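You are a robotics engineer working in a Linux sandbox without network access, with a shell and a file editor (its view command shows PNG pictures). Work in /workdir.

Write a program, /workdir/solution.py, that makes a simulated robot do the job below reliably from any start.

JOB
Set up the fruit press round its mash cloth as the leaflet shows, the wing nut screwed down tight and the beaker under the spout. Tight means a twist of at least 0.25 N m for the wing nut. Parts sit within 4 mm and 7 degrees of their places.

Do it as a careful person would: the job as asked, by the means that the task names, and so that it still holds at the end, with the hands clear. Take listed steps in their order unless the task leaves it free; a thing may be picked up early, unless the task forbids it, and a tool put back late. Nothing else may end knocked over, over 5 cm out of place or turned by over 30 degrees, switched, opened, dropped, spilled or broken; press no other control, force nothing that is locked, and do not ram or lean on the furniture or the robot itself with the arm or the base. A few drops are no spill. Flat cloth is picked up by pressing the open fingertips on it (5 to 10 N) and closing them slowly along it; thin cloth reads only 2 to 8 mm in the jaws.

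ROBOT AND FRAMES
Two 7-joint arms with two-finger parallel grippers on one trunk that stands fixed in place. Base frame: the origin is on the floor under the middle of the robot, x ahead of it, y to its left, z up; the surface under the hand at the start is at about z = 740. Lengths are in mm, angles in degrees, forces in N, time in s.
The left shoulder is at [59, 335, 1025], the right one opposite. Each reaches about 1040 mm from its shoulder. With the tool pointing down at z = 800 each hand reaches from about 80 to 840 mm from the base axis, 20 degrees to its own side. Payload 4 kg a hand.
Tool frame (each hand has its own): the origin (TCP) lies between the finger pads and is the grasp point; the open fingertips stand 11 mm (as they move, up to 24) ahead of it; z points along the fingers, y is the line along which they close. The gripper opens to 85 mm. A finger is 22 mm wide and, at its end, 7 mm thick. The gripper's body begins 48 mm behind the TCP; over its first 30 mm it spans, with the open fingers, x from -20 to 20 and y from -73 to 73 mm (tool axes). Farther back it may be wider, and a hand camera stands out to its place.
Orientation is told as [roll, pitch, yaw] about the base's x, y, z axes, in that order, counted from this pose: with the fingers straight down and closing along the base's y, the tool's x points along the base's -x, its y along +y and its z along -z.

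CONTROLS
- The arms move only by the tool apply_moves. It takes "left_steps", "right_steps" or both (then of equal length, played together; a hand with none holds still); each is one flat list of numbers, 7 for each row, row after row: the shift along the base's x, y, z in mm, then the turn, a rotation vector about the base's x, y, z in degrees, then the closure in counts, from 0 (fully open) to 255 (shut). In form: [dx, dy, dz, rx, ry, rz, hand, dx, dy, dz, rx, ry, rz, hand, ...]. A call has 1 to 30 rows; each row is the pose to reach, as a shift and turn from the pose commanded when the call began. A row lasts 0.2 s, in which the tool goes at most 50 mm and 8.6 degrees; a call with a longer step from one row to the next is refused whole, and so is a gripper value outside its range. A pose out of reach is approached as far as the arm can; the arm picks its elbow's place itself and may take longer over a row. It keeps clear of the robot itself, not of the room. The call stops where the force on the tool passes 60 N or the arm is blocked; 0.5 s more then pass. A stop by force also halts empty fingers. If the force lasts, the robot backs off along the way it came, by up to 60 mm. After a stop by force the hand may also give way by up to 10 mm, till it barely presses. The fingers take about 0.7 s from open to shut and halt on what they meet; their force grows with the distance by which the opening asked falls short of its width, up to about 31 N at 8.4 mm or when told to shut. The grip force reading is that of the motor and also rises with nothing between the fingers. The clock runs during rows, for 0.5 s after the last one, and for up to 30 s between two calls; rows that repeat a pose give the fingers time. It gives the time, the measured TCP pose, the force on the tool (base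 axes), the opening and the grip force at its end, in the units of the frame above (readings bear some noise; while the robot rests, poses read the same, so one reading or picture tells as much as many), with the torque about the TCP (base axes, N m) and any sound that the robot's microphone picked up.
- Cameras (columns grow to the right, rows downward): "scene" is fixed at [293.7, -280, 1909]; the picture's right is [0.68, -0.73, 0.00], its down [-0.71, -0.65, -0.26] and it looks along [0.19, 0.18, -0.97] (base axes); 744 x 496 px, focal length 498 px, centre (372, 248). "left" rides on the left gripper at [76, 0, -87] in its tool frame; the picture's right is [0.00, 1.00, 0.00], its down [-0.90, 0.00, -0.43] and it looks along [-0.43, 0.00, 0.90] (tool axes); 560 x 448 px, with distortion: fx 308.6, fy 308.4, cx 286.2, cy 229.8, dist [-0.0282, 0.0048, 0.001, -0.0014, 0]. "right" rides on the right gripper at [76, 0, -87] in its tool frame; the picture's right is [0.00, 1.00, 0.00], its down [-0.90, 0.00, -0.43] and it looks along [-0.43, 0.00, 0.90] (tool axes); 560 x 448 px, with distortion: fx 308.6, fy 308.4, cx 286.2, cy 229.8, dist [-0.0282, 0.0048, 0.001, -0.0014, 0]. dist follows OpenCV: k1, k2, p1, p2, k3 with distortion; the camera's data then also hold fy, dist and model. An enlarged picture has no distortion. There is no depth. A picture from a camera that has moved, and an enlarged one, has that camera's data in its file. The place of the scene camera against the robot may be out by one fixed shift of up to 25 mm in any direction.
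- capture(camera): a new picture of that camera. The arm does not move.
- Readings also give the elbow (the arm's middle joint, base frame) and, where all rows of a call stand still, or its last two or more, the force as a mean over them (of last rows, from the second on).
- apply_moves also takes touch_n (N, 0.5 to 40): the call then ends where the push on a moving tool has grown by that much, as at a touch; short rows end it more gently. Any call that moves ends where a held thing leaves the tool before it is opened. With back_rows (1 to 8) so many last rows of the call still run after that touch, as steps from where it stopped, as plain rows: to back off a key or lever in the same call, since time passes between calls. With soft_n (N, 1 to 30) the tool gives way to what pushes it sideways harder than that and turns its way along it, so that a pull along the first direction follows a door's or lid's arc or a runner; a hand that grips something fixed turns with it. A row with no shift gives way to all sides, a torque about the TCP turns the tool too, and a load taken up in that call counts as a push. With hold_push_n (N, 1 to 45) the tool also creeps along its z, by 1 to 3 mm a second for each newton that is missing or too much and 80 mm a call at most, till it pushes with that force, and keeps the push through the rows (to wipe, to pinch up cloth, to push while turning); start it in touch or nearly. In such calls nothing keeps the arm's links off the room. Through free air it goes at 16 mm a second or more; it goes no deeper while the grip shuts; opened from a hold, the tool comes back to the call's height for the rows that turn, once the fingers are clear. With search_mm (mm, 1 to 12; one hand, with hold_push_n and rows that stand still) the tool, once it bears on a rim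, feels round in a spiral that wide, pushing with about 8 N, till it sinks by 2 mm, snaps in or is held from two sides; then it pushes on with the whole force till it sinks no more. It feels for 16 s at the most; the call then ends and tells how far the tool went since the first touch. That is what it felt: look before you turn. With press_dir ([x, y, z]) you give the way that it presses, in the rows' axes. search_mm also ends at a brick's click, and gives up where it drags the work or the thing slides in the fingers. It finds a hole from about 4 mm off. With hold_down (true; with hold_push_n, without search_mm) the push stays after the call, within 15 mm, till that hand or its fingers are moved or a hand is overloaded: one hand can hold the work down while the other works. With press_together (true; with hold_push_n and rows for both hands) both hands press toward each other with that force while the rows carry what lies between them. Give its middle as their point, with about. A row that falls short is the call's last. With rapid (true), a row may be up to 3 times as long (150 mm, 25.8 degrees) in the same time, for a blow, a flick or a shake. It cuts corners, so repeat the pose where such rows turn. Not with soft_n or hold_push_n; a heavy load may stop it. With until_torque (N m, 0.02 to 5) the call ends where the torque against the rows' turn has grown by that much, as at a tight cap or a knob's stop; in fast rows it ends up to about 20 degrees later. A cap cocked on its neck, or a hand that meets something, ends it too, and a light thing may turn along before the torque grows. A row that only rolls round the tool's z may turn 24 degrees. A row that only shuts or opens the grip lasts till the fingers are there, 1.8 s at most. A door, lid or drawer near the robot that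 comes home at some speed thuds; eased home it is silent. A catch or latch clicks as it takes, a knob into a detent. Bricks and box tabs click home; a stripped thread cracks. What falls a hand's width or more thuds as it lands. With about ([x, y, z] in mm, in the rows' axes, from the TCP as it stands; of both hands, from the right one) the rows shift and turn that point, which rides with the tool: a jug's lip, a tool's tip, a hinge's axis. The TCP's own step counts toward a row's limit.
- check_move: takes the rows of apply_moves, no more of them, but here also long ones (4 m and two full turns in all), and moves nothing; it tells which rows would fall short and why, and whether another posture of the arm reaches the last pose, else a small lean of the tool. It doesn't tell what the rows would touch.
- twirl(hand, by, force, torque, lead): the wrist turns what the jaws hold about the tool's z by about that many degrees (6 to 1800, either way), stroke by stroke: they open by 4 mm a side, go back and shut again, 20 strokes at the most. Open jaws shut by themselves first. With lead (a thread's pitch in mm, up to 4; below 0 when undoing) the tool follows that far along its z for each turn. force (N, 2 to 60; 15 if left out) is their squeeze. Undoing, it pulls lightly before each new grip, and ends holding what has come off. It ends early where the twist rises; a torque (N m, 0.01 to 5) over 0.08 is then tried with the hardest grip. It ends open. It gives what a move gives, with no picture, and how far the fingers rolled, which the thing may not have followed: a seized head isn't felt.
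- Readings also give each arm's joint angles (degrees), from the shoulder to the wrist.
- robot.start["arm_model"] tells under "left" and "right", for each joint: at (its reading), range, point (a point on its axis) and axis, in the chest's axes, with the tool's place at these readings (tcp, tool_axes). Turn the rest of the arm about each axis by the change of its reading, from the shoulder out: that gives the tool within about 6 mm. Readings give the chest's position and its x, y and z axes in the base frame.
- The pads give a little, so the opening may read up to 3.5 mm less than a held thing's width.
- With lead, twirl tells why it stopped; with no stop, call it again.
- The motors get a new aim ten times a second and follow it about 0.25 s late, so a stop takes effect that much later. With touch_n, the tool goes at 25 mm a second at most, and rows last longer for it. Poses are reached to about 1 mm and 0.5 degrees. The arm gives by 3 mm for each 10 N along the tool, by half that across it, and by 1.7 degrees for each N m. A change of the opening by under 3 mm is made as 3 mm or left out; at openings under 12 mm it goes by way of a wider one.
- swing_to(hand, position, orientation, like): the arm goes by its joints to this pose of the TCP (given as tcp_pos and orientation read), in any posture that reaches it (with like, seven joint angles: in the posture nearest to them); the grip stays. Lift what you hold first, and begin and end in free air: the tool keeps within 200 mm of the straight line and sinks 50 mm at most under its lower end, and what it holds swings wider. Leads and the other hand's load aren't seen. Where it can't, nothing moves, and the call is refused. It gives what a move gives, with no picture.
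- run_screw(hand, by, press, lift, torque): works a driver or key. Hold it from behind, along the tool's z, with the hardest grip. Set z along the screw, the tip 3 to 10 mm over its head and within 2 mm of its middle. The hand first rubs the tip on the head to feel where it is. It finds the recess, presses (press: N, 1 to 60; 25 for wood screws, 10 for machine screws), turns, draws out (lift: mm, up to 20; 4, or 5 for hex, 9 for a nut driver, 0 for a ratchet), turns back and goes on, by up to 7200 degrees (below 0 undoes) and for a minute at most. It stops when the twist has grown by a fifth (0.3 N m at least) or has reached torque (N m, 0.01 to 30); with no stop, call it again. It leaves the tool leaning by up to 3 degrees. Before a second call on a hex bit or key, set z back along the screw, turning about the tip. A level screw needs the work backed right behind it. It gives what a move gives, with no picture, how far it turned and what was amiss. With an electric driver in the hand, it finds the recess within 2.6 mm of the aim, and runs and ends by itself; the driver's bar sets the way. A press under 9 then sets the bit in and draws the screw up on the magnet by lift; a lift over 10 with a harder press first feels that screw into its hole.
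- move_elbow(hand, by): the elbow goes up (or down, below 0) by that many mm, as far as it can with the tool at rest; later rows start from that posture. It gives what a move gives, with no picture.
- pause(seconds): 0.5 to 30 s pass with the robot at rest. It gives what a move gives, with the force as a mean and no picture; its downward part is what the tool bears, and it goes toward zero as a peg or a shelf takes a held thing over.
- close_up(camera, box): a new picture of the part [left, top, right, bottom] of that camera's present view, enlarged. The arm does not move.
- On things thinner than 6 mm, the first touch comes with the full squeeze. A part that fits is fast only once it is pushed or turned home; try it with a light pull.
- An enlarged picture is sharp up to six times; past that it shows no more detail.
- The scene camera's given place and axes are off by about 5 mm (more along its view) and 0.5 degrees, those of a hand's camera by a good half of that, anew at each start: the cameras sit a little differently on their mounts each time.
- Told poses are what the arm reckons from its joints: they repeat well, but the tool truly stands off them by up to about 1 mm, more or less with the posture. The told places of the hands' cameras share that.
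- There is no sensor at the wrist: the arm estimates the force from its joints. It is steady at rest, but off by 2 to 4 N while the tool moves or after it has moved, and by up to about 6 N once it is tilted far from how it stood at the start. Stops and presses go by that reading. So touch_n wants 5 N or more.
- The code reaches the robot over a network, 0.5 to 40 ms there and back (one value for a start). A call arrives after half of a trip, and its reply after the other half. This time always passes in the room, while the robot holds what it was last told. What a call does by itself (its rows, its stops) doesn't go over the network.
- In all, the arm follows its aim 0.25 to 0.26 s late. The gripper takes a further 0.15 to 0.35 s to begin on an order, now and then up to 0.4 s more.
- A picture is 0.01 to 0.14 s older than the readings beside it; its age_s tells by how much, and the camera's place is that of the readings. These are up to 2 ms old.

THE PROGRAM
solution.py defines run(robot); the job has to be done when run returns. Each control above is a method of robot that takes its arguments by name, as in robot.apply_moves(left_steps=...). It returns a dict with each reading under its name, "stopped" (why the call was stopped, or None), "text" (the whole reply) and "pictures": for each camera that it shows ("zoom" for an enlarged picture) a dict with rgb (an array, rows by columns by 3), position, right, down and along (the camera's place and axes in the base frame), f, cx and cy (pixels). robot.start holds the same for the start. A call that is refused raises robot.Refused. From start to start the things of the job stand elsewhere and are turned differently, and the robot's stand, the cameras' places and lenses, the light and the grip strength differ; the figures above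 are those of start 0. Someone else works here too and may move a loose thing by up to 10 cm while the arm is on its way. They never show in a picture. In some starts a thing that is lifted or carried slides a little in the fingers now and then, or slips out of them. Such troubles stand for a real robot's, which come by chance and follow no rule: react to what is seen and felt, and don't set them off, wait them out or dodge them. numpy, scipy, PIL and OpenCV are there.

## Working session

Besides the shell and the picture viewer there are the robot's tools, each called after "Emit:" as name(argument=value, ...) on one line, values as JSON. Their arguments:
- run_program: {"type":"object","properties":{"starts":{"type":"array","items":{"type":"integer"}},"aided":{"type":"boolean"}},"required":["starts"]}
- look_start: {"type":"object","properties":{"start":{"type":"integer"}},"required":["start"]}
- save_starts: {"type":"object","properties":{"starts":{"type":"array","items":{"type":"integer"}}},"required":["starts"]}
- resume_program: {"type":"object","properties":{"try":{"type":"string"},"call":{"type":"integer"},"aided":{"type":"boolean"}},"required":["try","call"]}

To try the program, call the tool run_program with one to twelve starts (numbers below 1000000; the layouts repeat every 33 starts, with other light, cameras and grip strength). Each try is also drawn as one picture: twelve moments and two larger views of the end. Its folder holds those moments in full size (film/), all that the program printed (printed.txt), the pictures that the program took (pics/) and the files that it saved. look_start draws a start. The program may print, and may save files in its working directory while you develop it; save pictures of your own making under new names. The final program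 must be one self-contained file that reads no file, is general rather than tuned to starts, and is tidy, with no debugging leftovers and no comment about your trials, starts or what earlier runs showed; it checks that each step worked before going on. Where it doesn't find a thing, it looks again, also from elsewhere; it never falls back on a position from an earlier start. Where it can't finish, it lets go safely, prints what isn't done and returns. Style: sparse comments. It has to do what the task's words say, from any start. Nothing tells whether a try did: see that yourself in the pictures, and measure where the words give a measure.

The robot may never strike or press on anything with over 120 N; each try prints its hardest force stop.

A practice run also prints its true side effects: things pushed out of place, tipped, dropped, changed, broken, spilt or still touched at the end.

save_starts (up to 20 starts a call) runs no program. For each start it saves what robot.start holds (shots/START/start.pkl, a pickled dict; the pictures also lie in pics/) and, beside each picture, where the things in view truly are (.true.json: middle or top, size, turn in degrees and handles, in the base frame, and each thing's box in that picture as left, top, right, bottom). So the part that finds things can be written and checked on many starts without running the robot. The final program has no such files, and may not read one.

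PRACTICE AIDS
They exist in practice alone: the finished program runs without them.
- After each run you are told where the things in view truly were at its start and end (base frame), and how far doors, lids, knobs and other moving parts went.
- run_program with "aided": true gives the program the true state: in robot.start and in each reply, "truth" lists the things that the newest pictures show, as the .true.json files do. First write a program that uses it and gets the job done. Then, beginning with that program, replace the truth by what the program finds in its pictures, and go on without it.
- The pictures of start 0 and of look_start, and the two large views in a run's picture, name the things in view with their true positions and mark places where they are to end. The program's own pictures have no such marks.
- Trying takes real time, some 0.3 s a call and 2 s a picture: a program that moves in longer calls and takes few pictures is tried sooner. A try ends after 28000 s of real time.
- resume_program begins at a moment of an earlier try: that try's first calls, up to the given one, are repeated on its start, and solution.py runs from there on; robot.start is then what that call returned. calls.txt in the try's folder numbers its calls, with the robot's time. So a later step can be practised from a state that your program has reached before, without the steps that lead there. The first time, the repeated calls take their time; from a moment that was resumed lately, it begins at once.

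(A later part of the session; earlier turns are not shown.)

View /tmp/a.png

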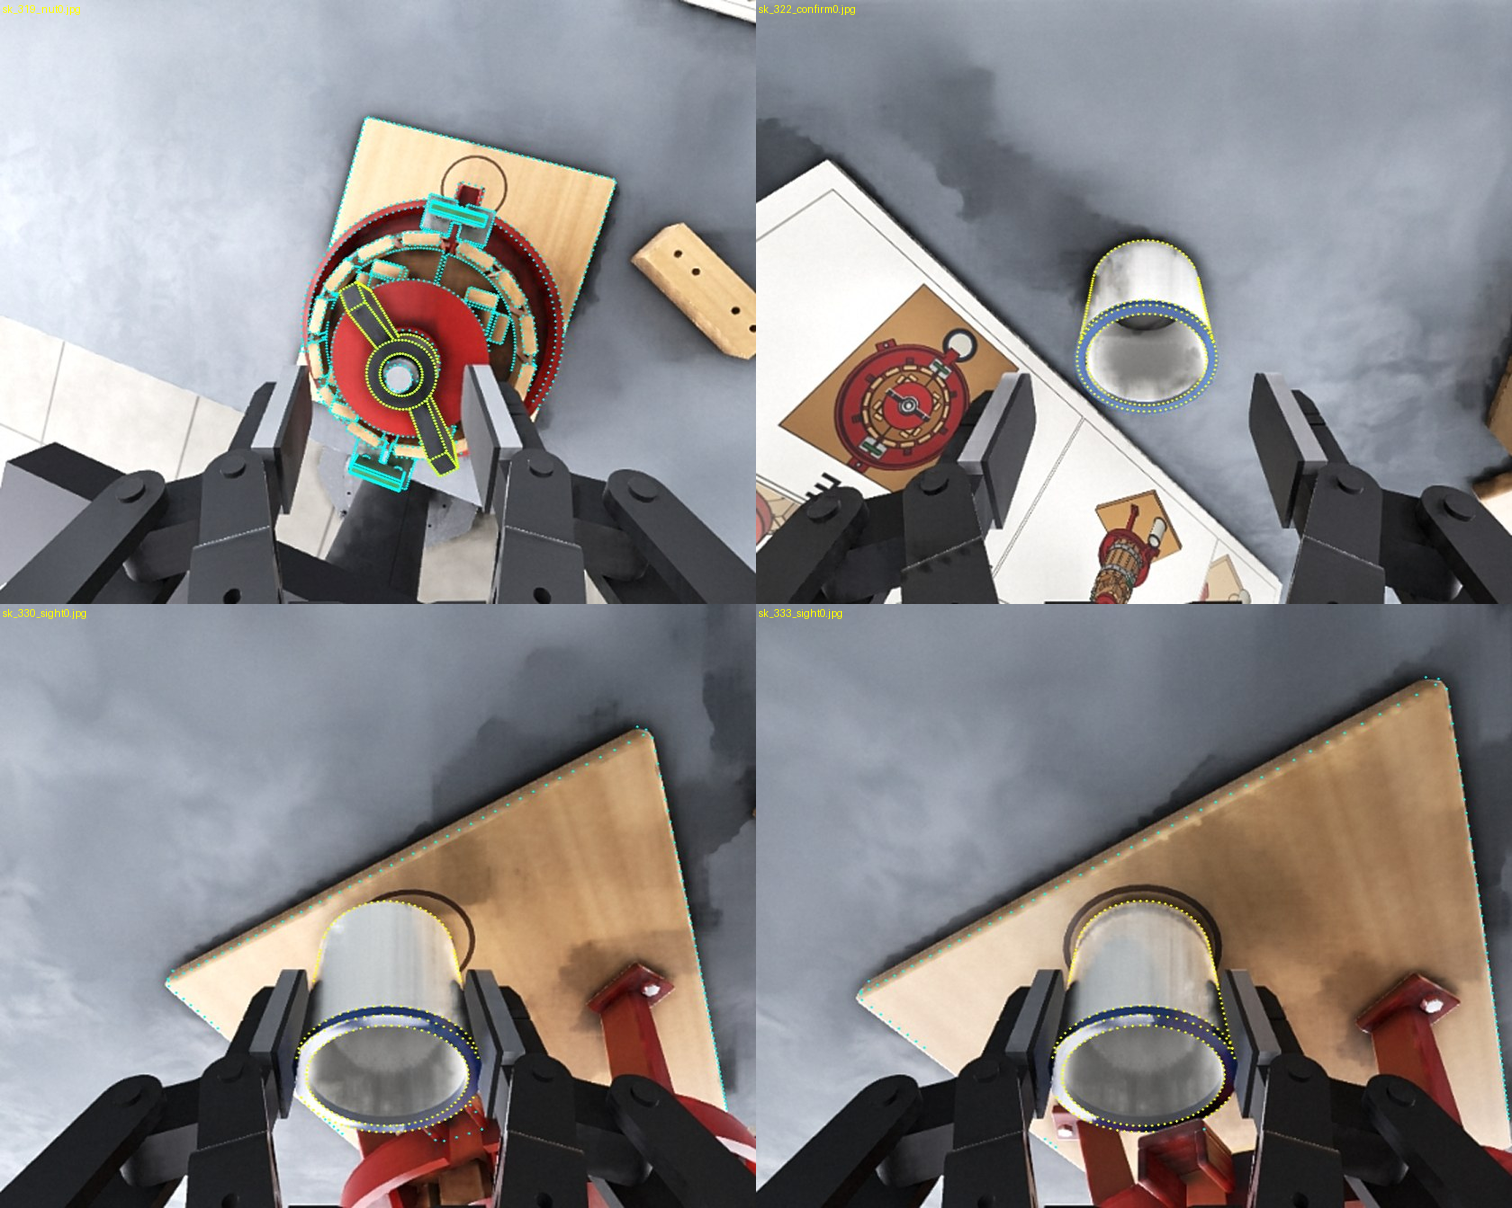

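```bash
cd /workdir && ls src dev && wc -l src/*.py && cat src/10_geom.py src/20_parts.py
```

```text
dev:
b2.pkl
b3.pkl
base.py
bundle.py
calls.py
core.py
e1.py
e2.py
e3.py
e4.py
e5.py
e6.py
e7.py
lib0.py
mk.sh
models0.py
mont.py
rec.py
rect.py
res.py
rv.py
sk.py
t_cal.py
t_find.py
t_plan.py
truth.py

src:
10_geom.py
20_parts.py
25_hand.py
30_view.py
35_fit.py
40_plan.py
45_places.py
50_rig.py
60_scene.py
70_handle.py
75_nut.py
80_job.py
  172 src/10_geom.py
  170 src/20_parts.py
  125 src/25_hand.py
  172 src/30_view.py
  262 src/35_fit.py
  243 src/40_plan.py
   34 src/45_places.py
  152 src/50_rig.py
  155 src/60_scene.py
  171 src/70_handle.py
   88 src/75_nut.py
   45 src/80_job.py
 1789 total
"""Sets up the fruit press: basket, staples, boards, blocks, plate, wing nut and beaker."""
import functools
import itertools
import re

import cv2
import numpy as np
from numpy.linalg import inv as inverse
from scipy.ndimage import map_coordinates
from scipy.spatial import ConvexHull
from scipy.spatial.transform import Rotation

TABLE = 740.0
FAR = 72.0
UP = np.array([0.0, 0.0, 1.0])
DOWNWARD = np.diag([-1.0, 1.0, -1.0])
np.set_printoptions(suppress=True, linewidth=200, precision=2)  # dev
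note = print  # dev
sketch = mark = lambda *a, **k: None  # dev


# ---------------------------------------------------------------- poses (4 x 4, mm and degrees)

def unit(v):
    v = np.asarray(v, float)
    return v / np.maximum(np.linalg.norm(v, axis=-1, keepdims=True), 1e-12)


def shift(x=0.0, y=0.0, z=0.0):
    T = np.eye(4)
    T[:3, 3] = x, y, z
    return T


def turn(x=0.0, y=0.0, z=0.0):
    T = np.eye(4)
    T[:3, :3] = Rotation.from_rotvec([x, y, z], degrees=True).as_matrix()
    return T


def apply(T, points):
    return np.asarray(points, float) @ T[:3, :3].T + T[:3, 3]


def difference(A, B):
    """Shift and rotation vector, in the base's axes, that take pose A to pose B."""
    return np.r_[B[:3, 3] - A[:3, 3], Rotation.from_matrix(B[:3, :3] @ A[:3, :3].T).as_rotvec(degrees=True)]


def moved(T, step):
    out = turn(*step[3:]) @ T
    out[:3, 3] = T[:3, 3] + step[:3]
    return out


def raised(T, dz):
    return shift(z=dz) @ T


def heading(T):
    return np.degrees(np.arctan2(T[1, 0], T[0, 0]))


def tilt(T):
    return np.degrees(np.arccos(np.clip(T[2, 2], -1, 1)))


def wrap(angle, period=360.0):
    return (angle + period / 2) % period - period / 2


def arc(radius, start=0.0, end=360.0, count=36, centre=(0.0, 0.0)):
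    a = np.radians(np.linspace(start, end, count, endpoint=end - start != 360))
    return np.c_[radius * np.cos(a), radius * np.sin(a)] + centre


def rectangle(x0, x1, y0, y1):
    return np.array([[x0, y0], [x1, y0], [x1, y1], [x0, y1]], float)


# ---------------------------------------------------------------- shapes

class Shape:
    """A rigid thing: samples of its edges, for fitting, and convex solids, for hiding and outlines."""

    def __init__(self, spacing=2.0):
        self.spacing = spacing
        self.rows, self.solids, self.paints = [], [], []

    def edge(self, a, b, n1, n2, soft=False):
        a, b = np.asarray(a, float), np.asarray(b, float)
        length = np.linalg.norm(b - a)
        count = max(1, int(round(length / self.spacing)))
        for s in (np.arange(count) + 0.5) / count:
            self.rows.append(np.r_[a + s * (b - a), unit(b - a), n1, n2, soft, length / count])

    def prism(self, outline, z0, z1, T=np.eye(4), paint=None, edges="tbs"):
        """Outline (anticlockwise; clockwise for a hole) drawn out along z, with top, bottom and side edges."""
        outline = np.asarray(outline, float)
        low, high = (apply(T, np.c_[outline, np.full(len(outline), z)]) for z in (z0, z1))
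        axis = T[:3, 2]
        normals = unit(np.cross(np.roll(low, -1, 0) - low, axis))
        for i in range(len(outline)):
            j = (i + 1) % len(outline)
            if "t" in edges:
                self.edge(high[i], high[j], normals[i], axis)
            if "b" in edges:
                self.edge(low[i], low[j], normals[i], -axis)
            if "s" in edges:
                self.edge(low[j], high[j], normals[i], normals[j], normals[i] @ normals[j] > 0.9)
        if paint:
            self.solid(np.r_[low, high], paint)

    def solid(self, corners, paint):
        self.solids.append(np.asarray(corners, float))
        self.paints.append(paint)

    def finish(self):
        rows = np.array(self.rows).reshape(-1, 14)
        self.points, self.tangents, self.n1, self.n2 = (rows[:, i:i + 3] for i in (0, 3, 6, 9))
        self.soft, self.lengths = rows[:, 12] > 0, rows[:, 13]
        planes = [np.unique(ConvexHull(s).equations.round(5), axis=0) for s in self.solids]
        self.planes = np.concatenate(planes)
        self.firsts = np.cumsum([0] + [len(p) for p in planes[:-1]])
        self.corners = np.concatenate(self.solids)
        ends = np.cumsum([len(s) for s in self.solids])
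        self.parts = [slice(end - len(s), end) for end, s in zip(ends, self.solids)]
        self.low, self.high = self.corners.min(0), self.corners.max(0)
        self.middle = (self.low + self.high) / 2
        self.radius = np.linalg.norm(self.corners - self.middle, axis=1).max()
        return self

    def hides(self, points, eye, margin=0.0):
        """Whether the solids, grown by margin, lie between these points and the eye (own frame)."""
        depth = points @ self.planes[:, :3].T + self.planes[:, 3] - margin
        rate = (eye - points) @ self.planes[:, :3].T
        t = -depth / np.where(np.abs(rate) < 1e-9, 1e-9, rate)
        enter = np.maximum.reduceat(np.where(rate <= -1e-9, t, 0.0), self.firsts, axis=1)
        leave = np.minimum.reduceat(np.where(rate > -1e-9, t, 1.0), self.firsts, axis=1)
        return (np.maximum(enter, 0) < np.minimum(leave, 1)).any(1)

    def field(self):
        """A grid of the distance to the solids, out to FAR, and its spacing."""
        step = max(1.5, self.radius / 65)
        grid = np.full(((self.high - self.low + 2 * FAR) / step).astype(int) + 2, FAR, np.float32)
        for corners, planes in zip(self.solids, np.split(self.planes.astype(np.float32), self.firsts[1:])):
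            first, last = (corners.min(0) - self.low) // step, (corners.max(0) - self.low + 2 * FAR) // step + 1
            box = tuple(slice(int(a), int(b)) for a, b in zip(first, last))
            x, y, z = ((axis * step + low - FAR).astype(np.float32) for axis, low in zip(np.ogrid[box], self.low))
            depth = functools.reduce(np.maximum, ((a * x + b * y) + (c * z + d) for a, b, c, d in planes))
            out = [np.maximum(np.maximum(c.min() - axis, axis - c.max()), 0) for axis, c in zip((x, y, z), corners.T)]
            beyond = np.sqrt(out[0] ** 2 + out[1] ** 2 + out[2] ** 2)
            grid[box] = np.minimum(grid[box], np.where(beyond > 0, np.maximum(depth, beyond), depth))
        return grid, step

    def distance(self, points):
        """A lower bound of the distance from the points (own frame) to the solids."""
        grid, step = self.field
        return map_coordinates(grid, ((points - self.low + FAR) / step).T, order=1, cval=FAR)

    def facing(self, eye):
        """Indices of the edge samples that an eye (own frame) can see."""
        sight = unit(eye - self.points)
        a, b = (sight * self.n1).sum(1), (sight * self.n2).sum(1)
        show = np.where(self.soft, a * b < 0, np.maximum(a, b) > 0.05)
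        show &= np.abs((sight * self.tangents).sum(1)) < 0.97
        index = np.flatnonzero(show)
        lifted = self.points[index] + 0.3 * unit(self.n1[index] + self.n2[index])
        return index[~self.hides(lifted, eye, -0.05)]


# ---------------------------------------------------------------- the parts (z up, origin at the bottom)

ON_EDGE = turn(x=90)
TRAY_FLOOR, CLOTH_TOP, SPINDLE_TOP = 78.0, 148.0, 246.0
LUG_HOLE, LUG_TOP = np.array([10.0, 76.0]), 84.0
NOTCH, BATTEN_TOP = 24.0, 26.0
BEAKER_SPOT = np.array([0.0, -126.5, 12.0])


def base_shape():
    """Origin on the spindle's axis; the spout points along -y."""
    shape = Shape(5.0)
    shape.prism(rectangle(-115, 115, -165, 110), 0, 12, paint="wood", edges="ts")
    for angle in (90, 210, 330):
        shape.prism(rectangle(78, 112, -12, 12), 12, 16, turn(z=angle), "red", edges="")
        shape.prism(rectangle(74, 96, -8, 8), 16, 74, turn(z=angle), "red", edges="")
    shape.prism(arc(94, count=24), 73, TRAY_FLOOR, paint="red", edges="")
    outer, inner = arc(97, -85, 265, 25), arc(92, -85, 265, 25)
    for k in range(24):
        shape.prism([inner[k], outer[k], outer[k + 1], inner[k + 1]], TRAY_FLOOR, 93, paint="red", edges="")
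    shape.prism(np.r_[arc(96.9, -85, 265, 61), arc(91.6, 265, -85, 61)], TRAY_FLOOR, 93, edges="t")
    shape.prism(rectangle(-9.5, 9.5, -112.5, -95), 75, 86, paint="red", edges="ts")
    shape.solid(np.r_[np.c_[arc(53.2, count=20), np.full(20, TRAY_FLOOR)], np.c_[arc(53.2, count=20), np.full(20, 138)],
                      np.c_[arc(47, count=20), np.full(20, CLOTH_TOP)]], "cloth")
    shape.spacing = 2.0
    shape.prism(arc(6.9, count=24), CLOTH_TOP, SPINDLE_TOP - 3, paint="steel", edges="s")
    shape.prism(arc(5.2, count=16), SPINDLE_TOP - 3, SPINDLE_TOP + 0.4, paint="steel", edges="t")
    return shape.finish()


def basket_shape():
    """Origin on the basket's axis; the middle stave stands on +x."""
    shape = Shape(3.0)
    for k in range(-3, 4):
        shape.prism(rectangle(56.3, 63.1, -10.4, 10.4), 0, 92, turn(z=25.2 * k), "wood")
    hoop = arc(63.9, -86, 86, 15)
    for z0, z1 in ((12, 26), (69, 83)):
        for a, b in zip(hoop, hoop[1:]):
            shape.prism([0.98 * a, a, b, 0.98 * b], z0, z1, paint="steel", edges="")
            for z, way in ((z0, -UP), (z1, UP)):
                shape.edge(np.r_[a, z], np.r_[b, z], np.r_[unit(a + b), 0], way)
    shape.spacing = 1.5
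    for k in (1, -1):
        add_lug(shape, shift(*LUG_HOLE * [1, k], LUG_TOP) @ turn(z=90 - 90 * k))
    return shape.finish()


def add_lug(shape, T=np.eye(4)):
    """Origin at the mouth of the hole; the lug points along +y."""
    shape.prism(rectangle(-8, 8, -11.5, 7.9), -10.8, 0, T, "steel")
    shape.prism(arc(3.35, count=16)[::-1], -10.8, 0, T, edges="t")
    return shape


def add_bar(shape, z0, z1, notched_below, T):
    top = [(40, z1), (33.5, z1), (32, z1 - 3), (16, z1 - 3), (14.5, z1)]
    top += [(-x, z) for x, z in top[::-1]]
    bottom = [(-x, z0 + z1 - z) for x, z in top] if notched_below else [(-40, z0), (40, z0)]
    shape.prism(bottom + top, -7, 7, T @ ON_EDGE)
    shape.prism(rectangle(-40, 40, z0 + 3 * notched_below, z1 - 3), -7, 7, T @ ON_EDGE, "wood", edges="")
    for x0, x1 in ((-40, -33.5), (-14.5, 14.5), (33.5, 40)):
        shape.prism(rectangle(x0, x1, z0, z1), -7, 7, T @ ON_EDGE, "wood", edges="")


def board_shape():
    """Origin at the middle of the full disc; the round side is +x."""
    shape = Shape(2.0)
    rim = arc(55, -89.5, 89.5, 25)
    shape.prism(np.r_[rim, [(0.4, 8), (7.8, 8), (7.8, -8), (0.4, -8)]], 0, 11.8)
    shape.prism(arc(55, -81.8, 81.8, 15), 0, 11.8, paint="wood", edges="")
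    for k in (1, -1):
        shape.prism(rectangle(0.4, 8, *sorted((8 * k, 54.5 * k))), 0, 11.8, paint="wood", edges="")
    add_bar(shape, 11.8, BATTEN_TOP, False, shift(NOTCH) @ turn(z=90))
    return shape.finish()


def block_shape():
    shape = Shape(1.5)
    add_bar(shape, 0, 20, True, np.eye(4))
    return shape.finish()


def plate_shape():
    shape = Shape()
    shape.prism(arc(37, count=48), 0, 8, paint="red")
    shape.prism(arc(15, count=32), 8, 20, paint="red")
    shape.prism(arc(7.8, count=24)[::-1], 0, 20, edges="t")
    return shape.finish()


def nut_shape():
    shape = Shape(1.2)
    shape.prism(arc(13.8, count=32), 0, 18, paint="dark")
    shape.prism(arc(8.4, count=24)[::-1], 0, 18, edges="t")
    for angle in (0, 180):
        wing = [(12.5, 3.8), (35.4, 9.4), (39.5, 25.7), (31, 29.5), (12.5, 16)]
        shape.prism(wing, -3.85, 3.85, turn(z=angle) @ ON_EDGE, "dark")
    return shape.finish()


def staple_shape():
    """Origin under the middle of the head."""
    shape = Shape(0.8)
    side = [(1.8, 0), (3, 1.2), (3, 14.8), (1.8, 16)]
    shape.prism(side + [(-y, z) for y, z in side[::-1]], -14.8, 14.8, turn(z=90) @ ON_EDGE, "green")
    for x in (-10, 10):
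        shape.prism(arc(2.0, count=16, centre=(x, 0)), -22, 0, paint="steel", edges="sb")
    return shape.finish()


def box_shape(outline, height, spacing=100.0):
    shape = Shape(spacing)
    shape.prism(outline, 0, height, paint="wood")
    return shape.finish()


def beaker_shape():
    shape = Shape()
    shape.prism(arc(24.6, count=36), 0, 49, paint="white", edges="bs")
    outer, inner = arc(25, count=18), arc(21.5, count=18)
    for k in range(18):
        shape.prism([inner[k - 1], outer[k - 1], outer[k], inner[k]], 49, 52, paint="blue", edges="")
    shape.prism(arc(25), 49, 52, edges="tb")
    shape.prism(arc(21.5)[::-1], 49, 52, edges="t")
    return shape.finish()


def leaflet_shape():
    """Origin at the middle of the sheet's lower edge; it leans back along +x."""
    shape = Shape(8.0)
    shape.prism(rectangle(0, 3, -212, 212), 0, 299, turn(y=30), "paper")
    return shape.finish()


class Kind:
    """A sort of thing: its shape, telling colours, the turn after which it looks the same, and its count."""

    def __init__(self, name, shape, paints, period, count, least_area, least_score=0.3):
        self.name, self.shape, self.paints = name, shape, paints
        self.period, self.count, self.least_area, self.least_score = period, count, least_area, least_score
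        self.upright = shift(z=-shape.low[2])


BASE = Kind("press base", base_shape(), ["red", "wood"], 360, 1, 6000)
LEAFLET = Kind("leaflet", leaflet_shape(), ["paper"], 360, 1, 15000, 0.12)
BASKET = Kind("basket half", basket_shape(), ["wood"], 360, 2, 1200)
HOLDER = Kind("staple block", box_shape(rectangle(-58, 58, -20, 20), 30, 2.5), ["wood"], 180, 1, 2000)
BOARD = Kind("half board", board_shape(), ["wood"], 360, 2, 2000)
BLOCK = Kind("notched block", block_shape(), ["wood"], 180, 4, 500)
PLATE = Kind("pressure plate", plate_shape(), ["red"], 15, 1, 1500)
BEAKER = Kind("beaker", beaker_shape(), ["blue"], 15, 1, 60)
NUT = Kind("wing nut", nut_shape(), ["dark"], 180, 1, 300, 0.18)
STAPLE = Kind("staple", staple_shape(), ["green"], 180, 2, 60, 0.2)
LUG = Kind("lug", add_lug(Shape(0.8)).finish(), [], 360, 0, 0)
UNSEEN = Kind("whatever stands on the table", box_shape(rectangle(380, 1200, -800, 800), 265), [], 360, 0, 0)
LOOSE = (BASKET, HOLDER, BOARD, PLATE, BLOCK, BEAKER, NUT)


class Thing:
    def __init__(self, kind, pose):
        self.kind, self.shape, self.pose = kind, kind.shape, pose
        self.place = None


def likenesses(kind):
    """The turns of a part after which it looks the same."""
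    turns = [turn(z=yaw) for yaw in range(0, 360, kind.period)]
    return turns + [T @ shift(z=20) @ turn(x=180) for T in turns] if kind is BLOCK else turns
```

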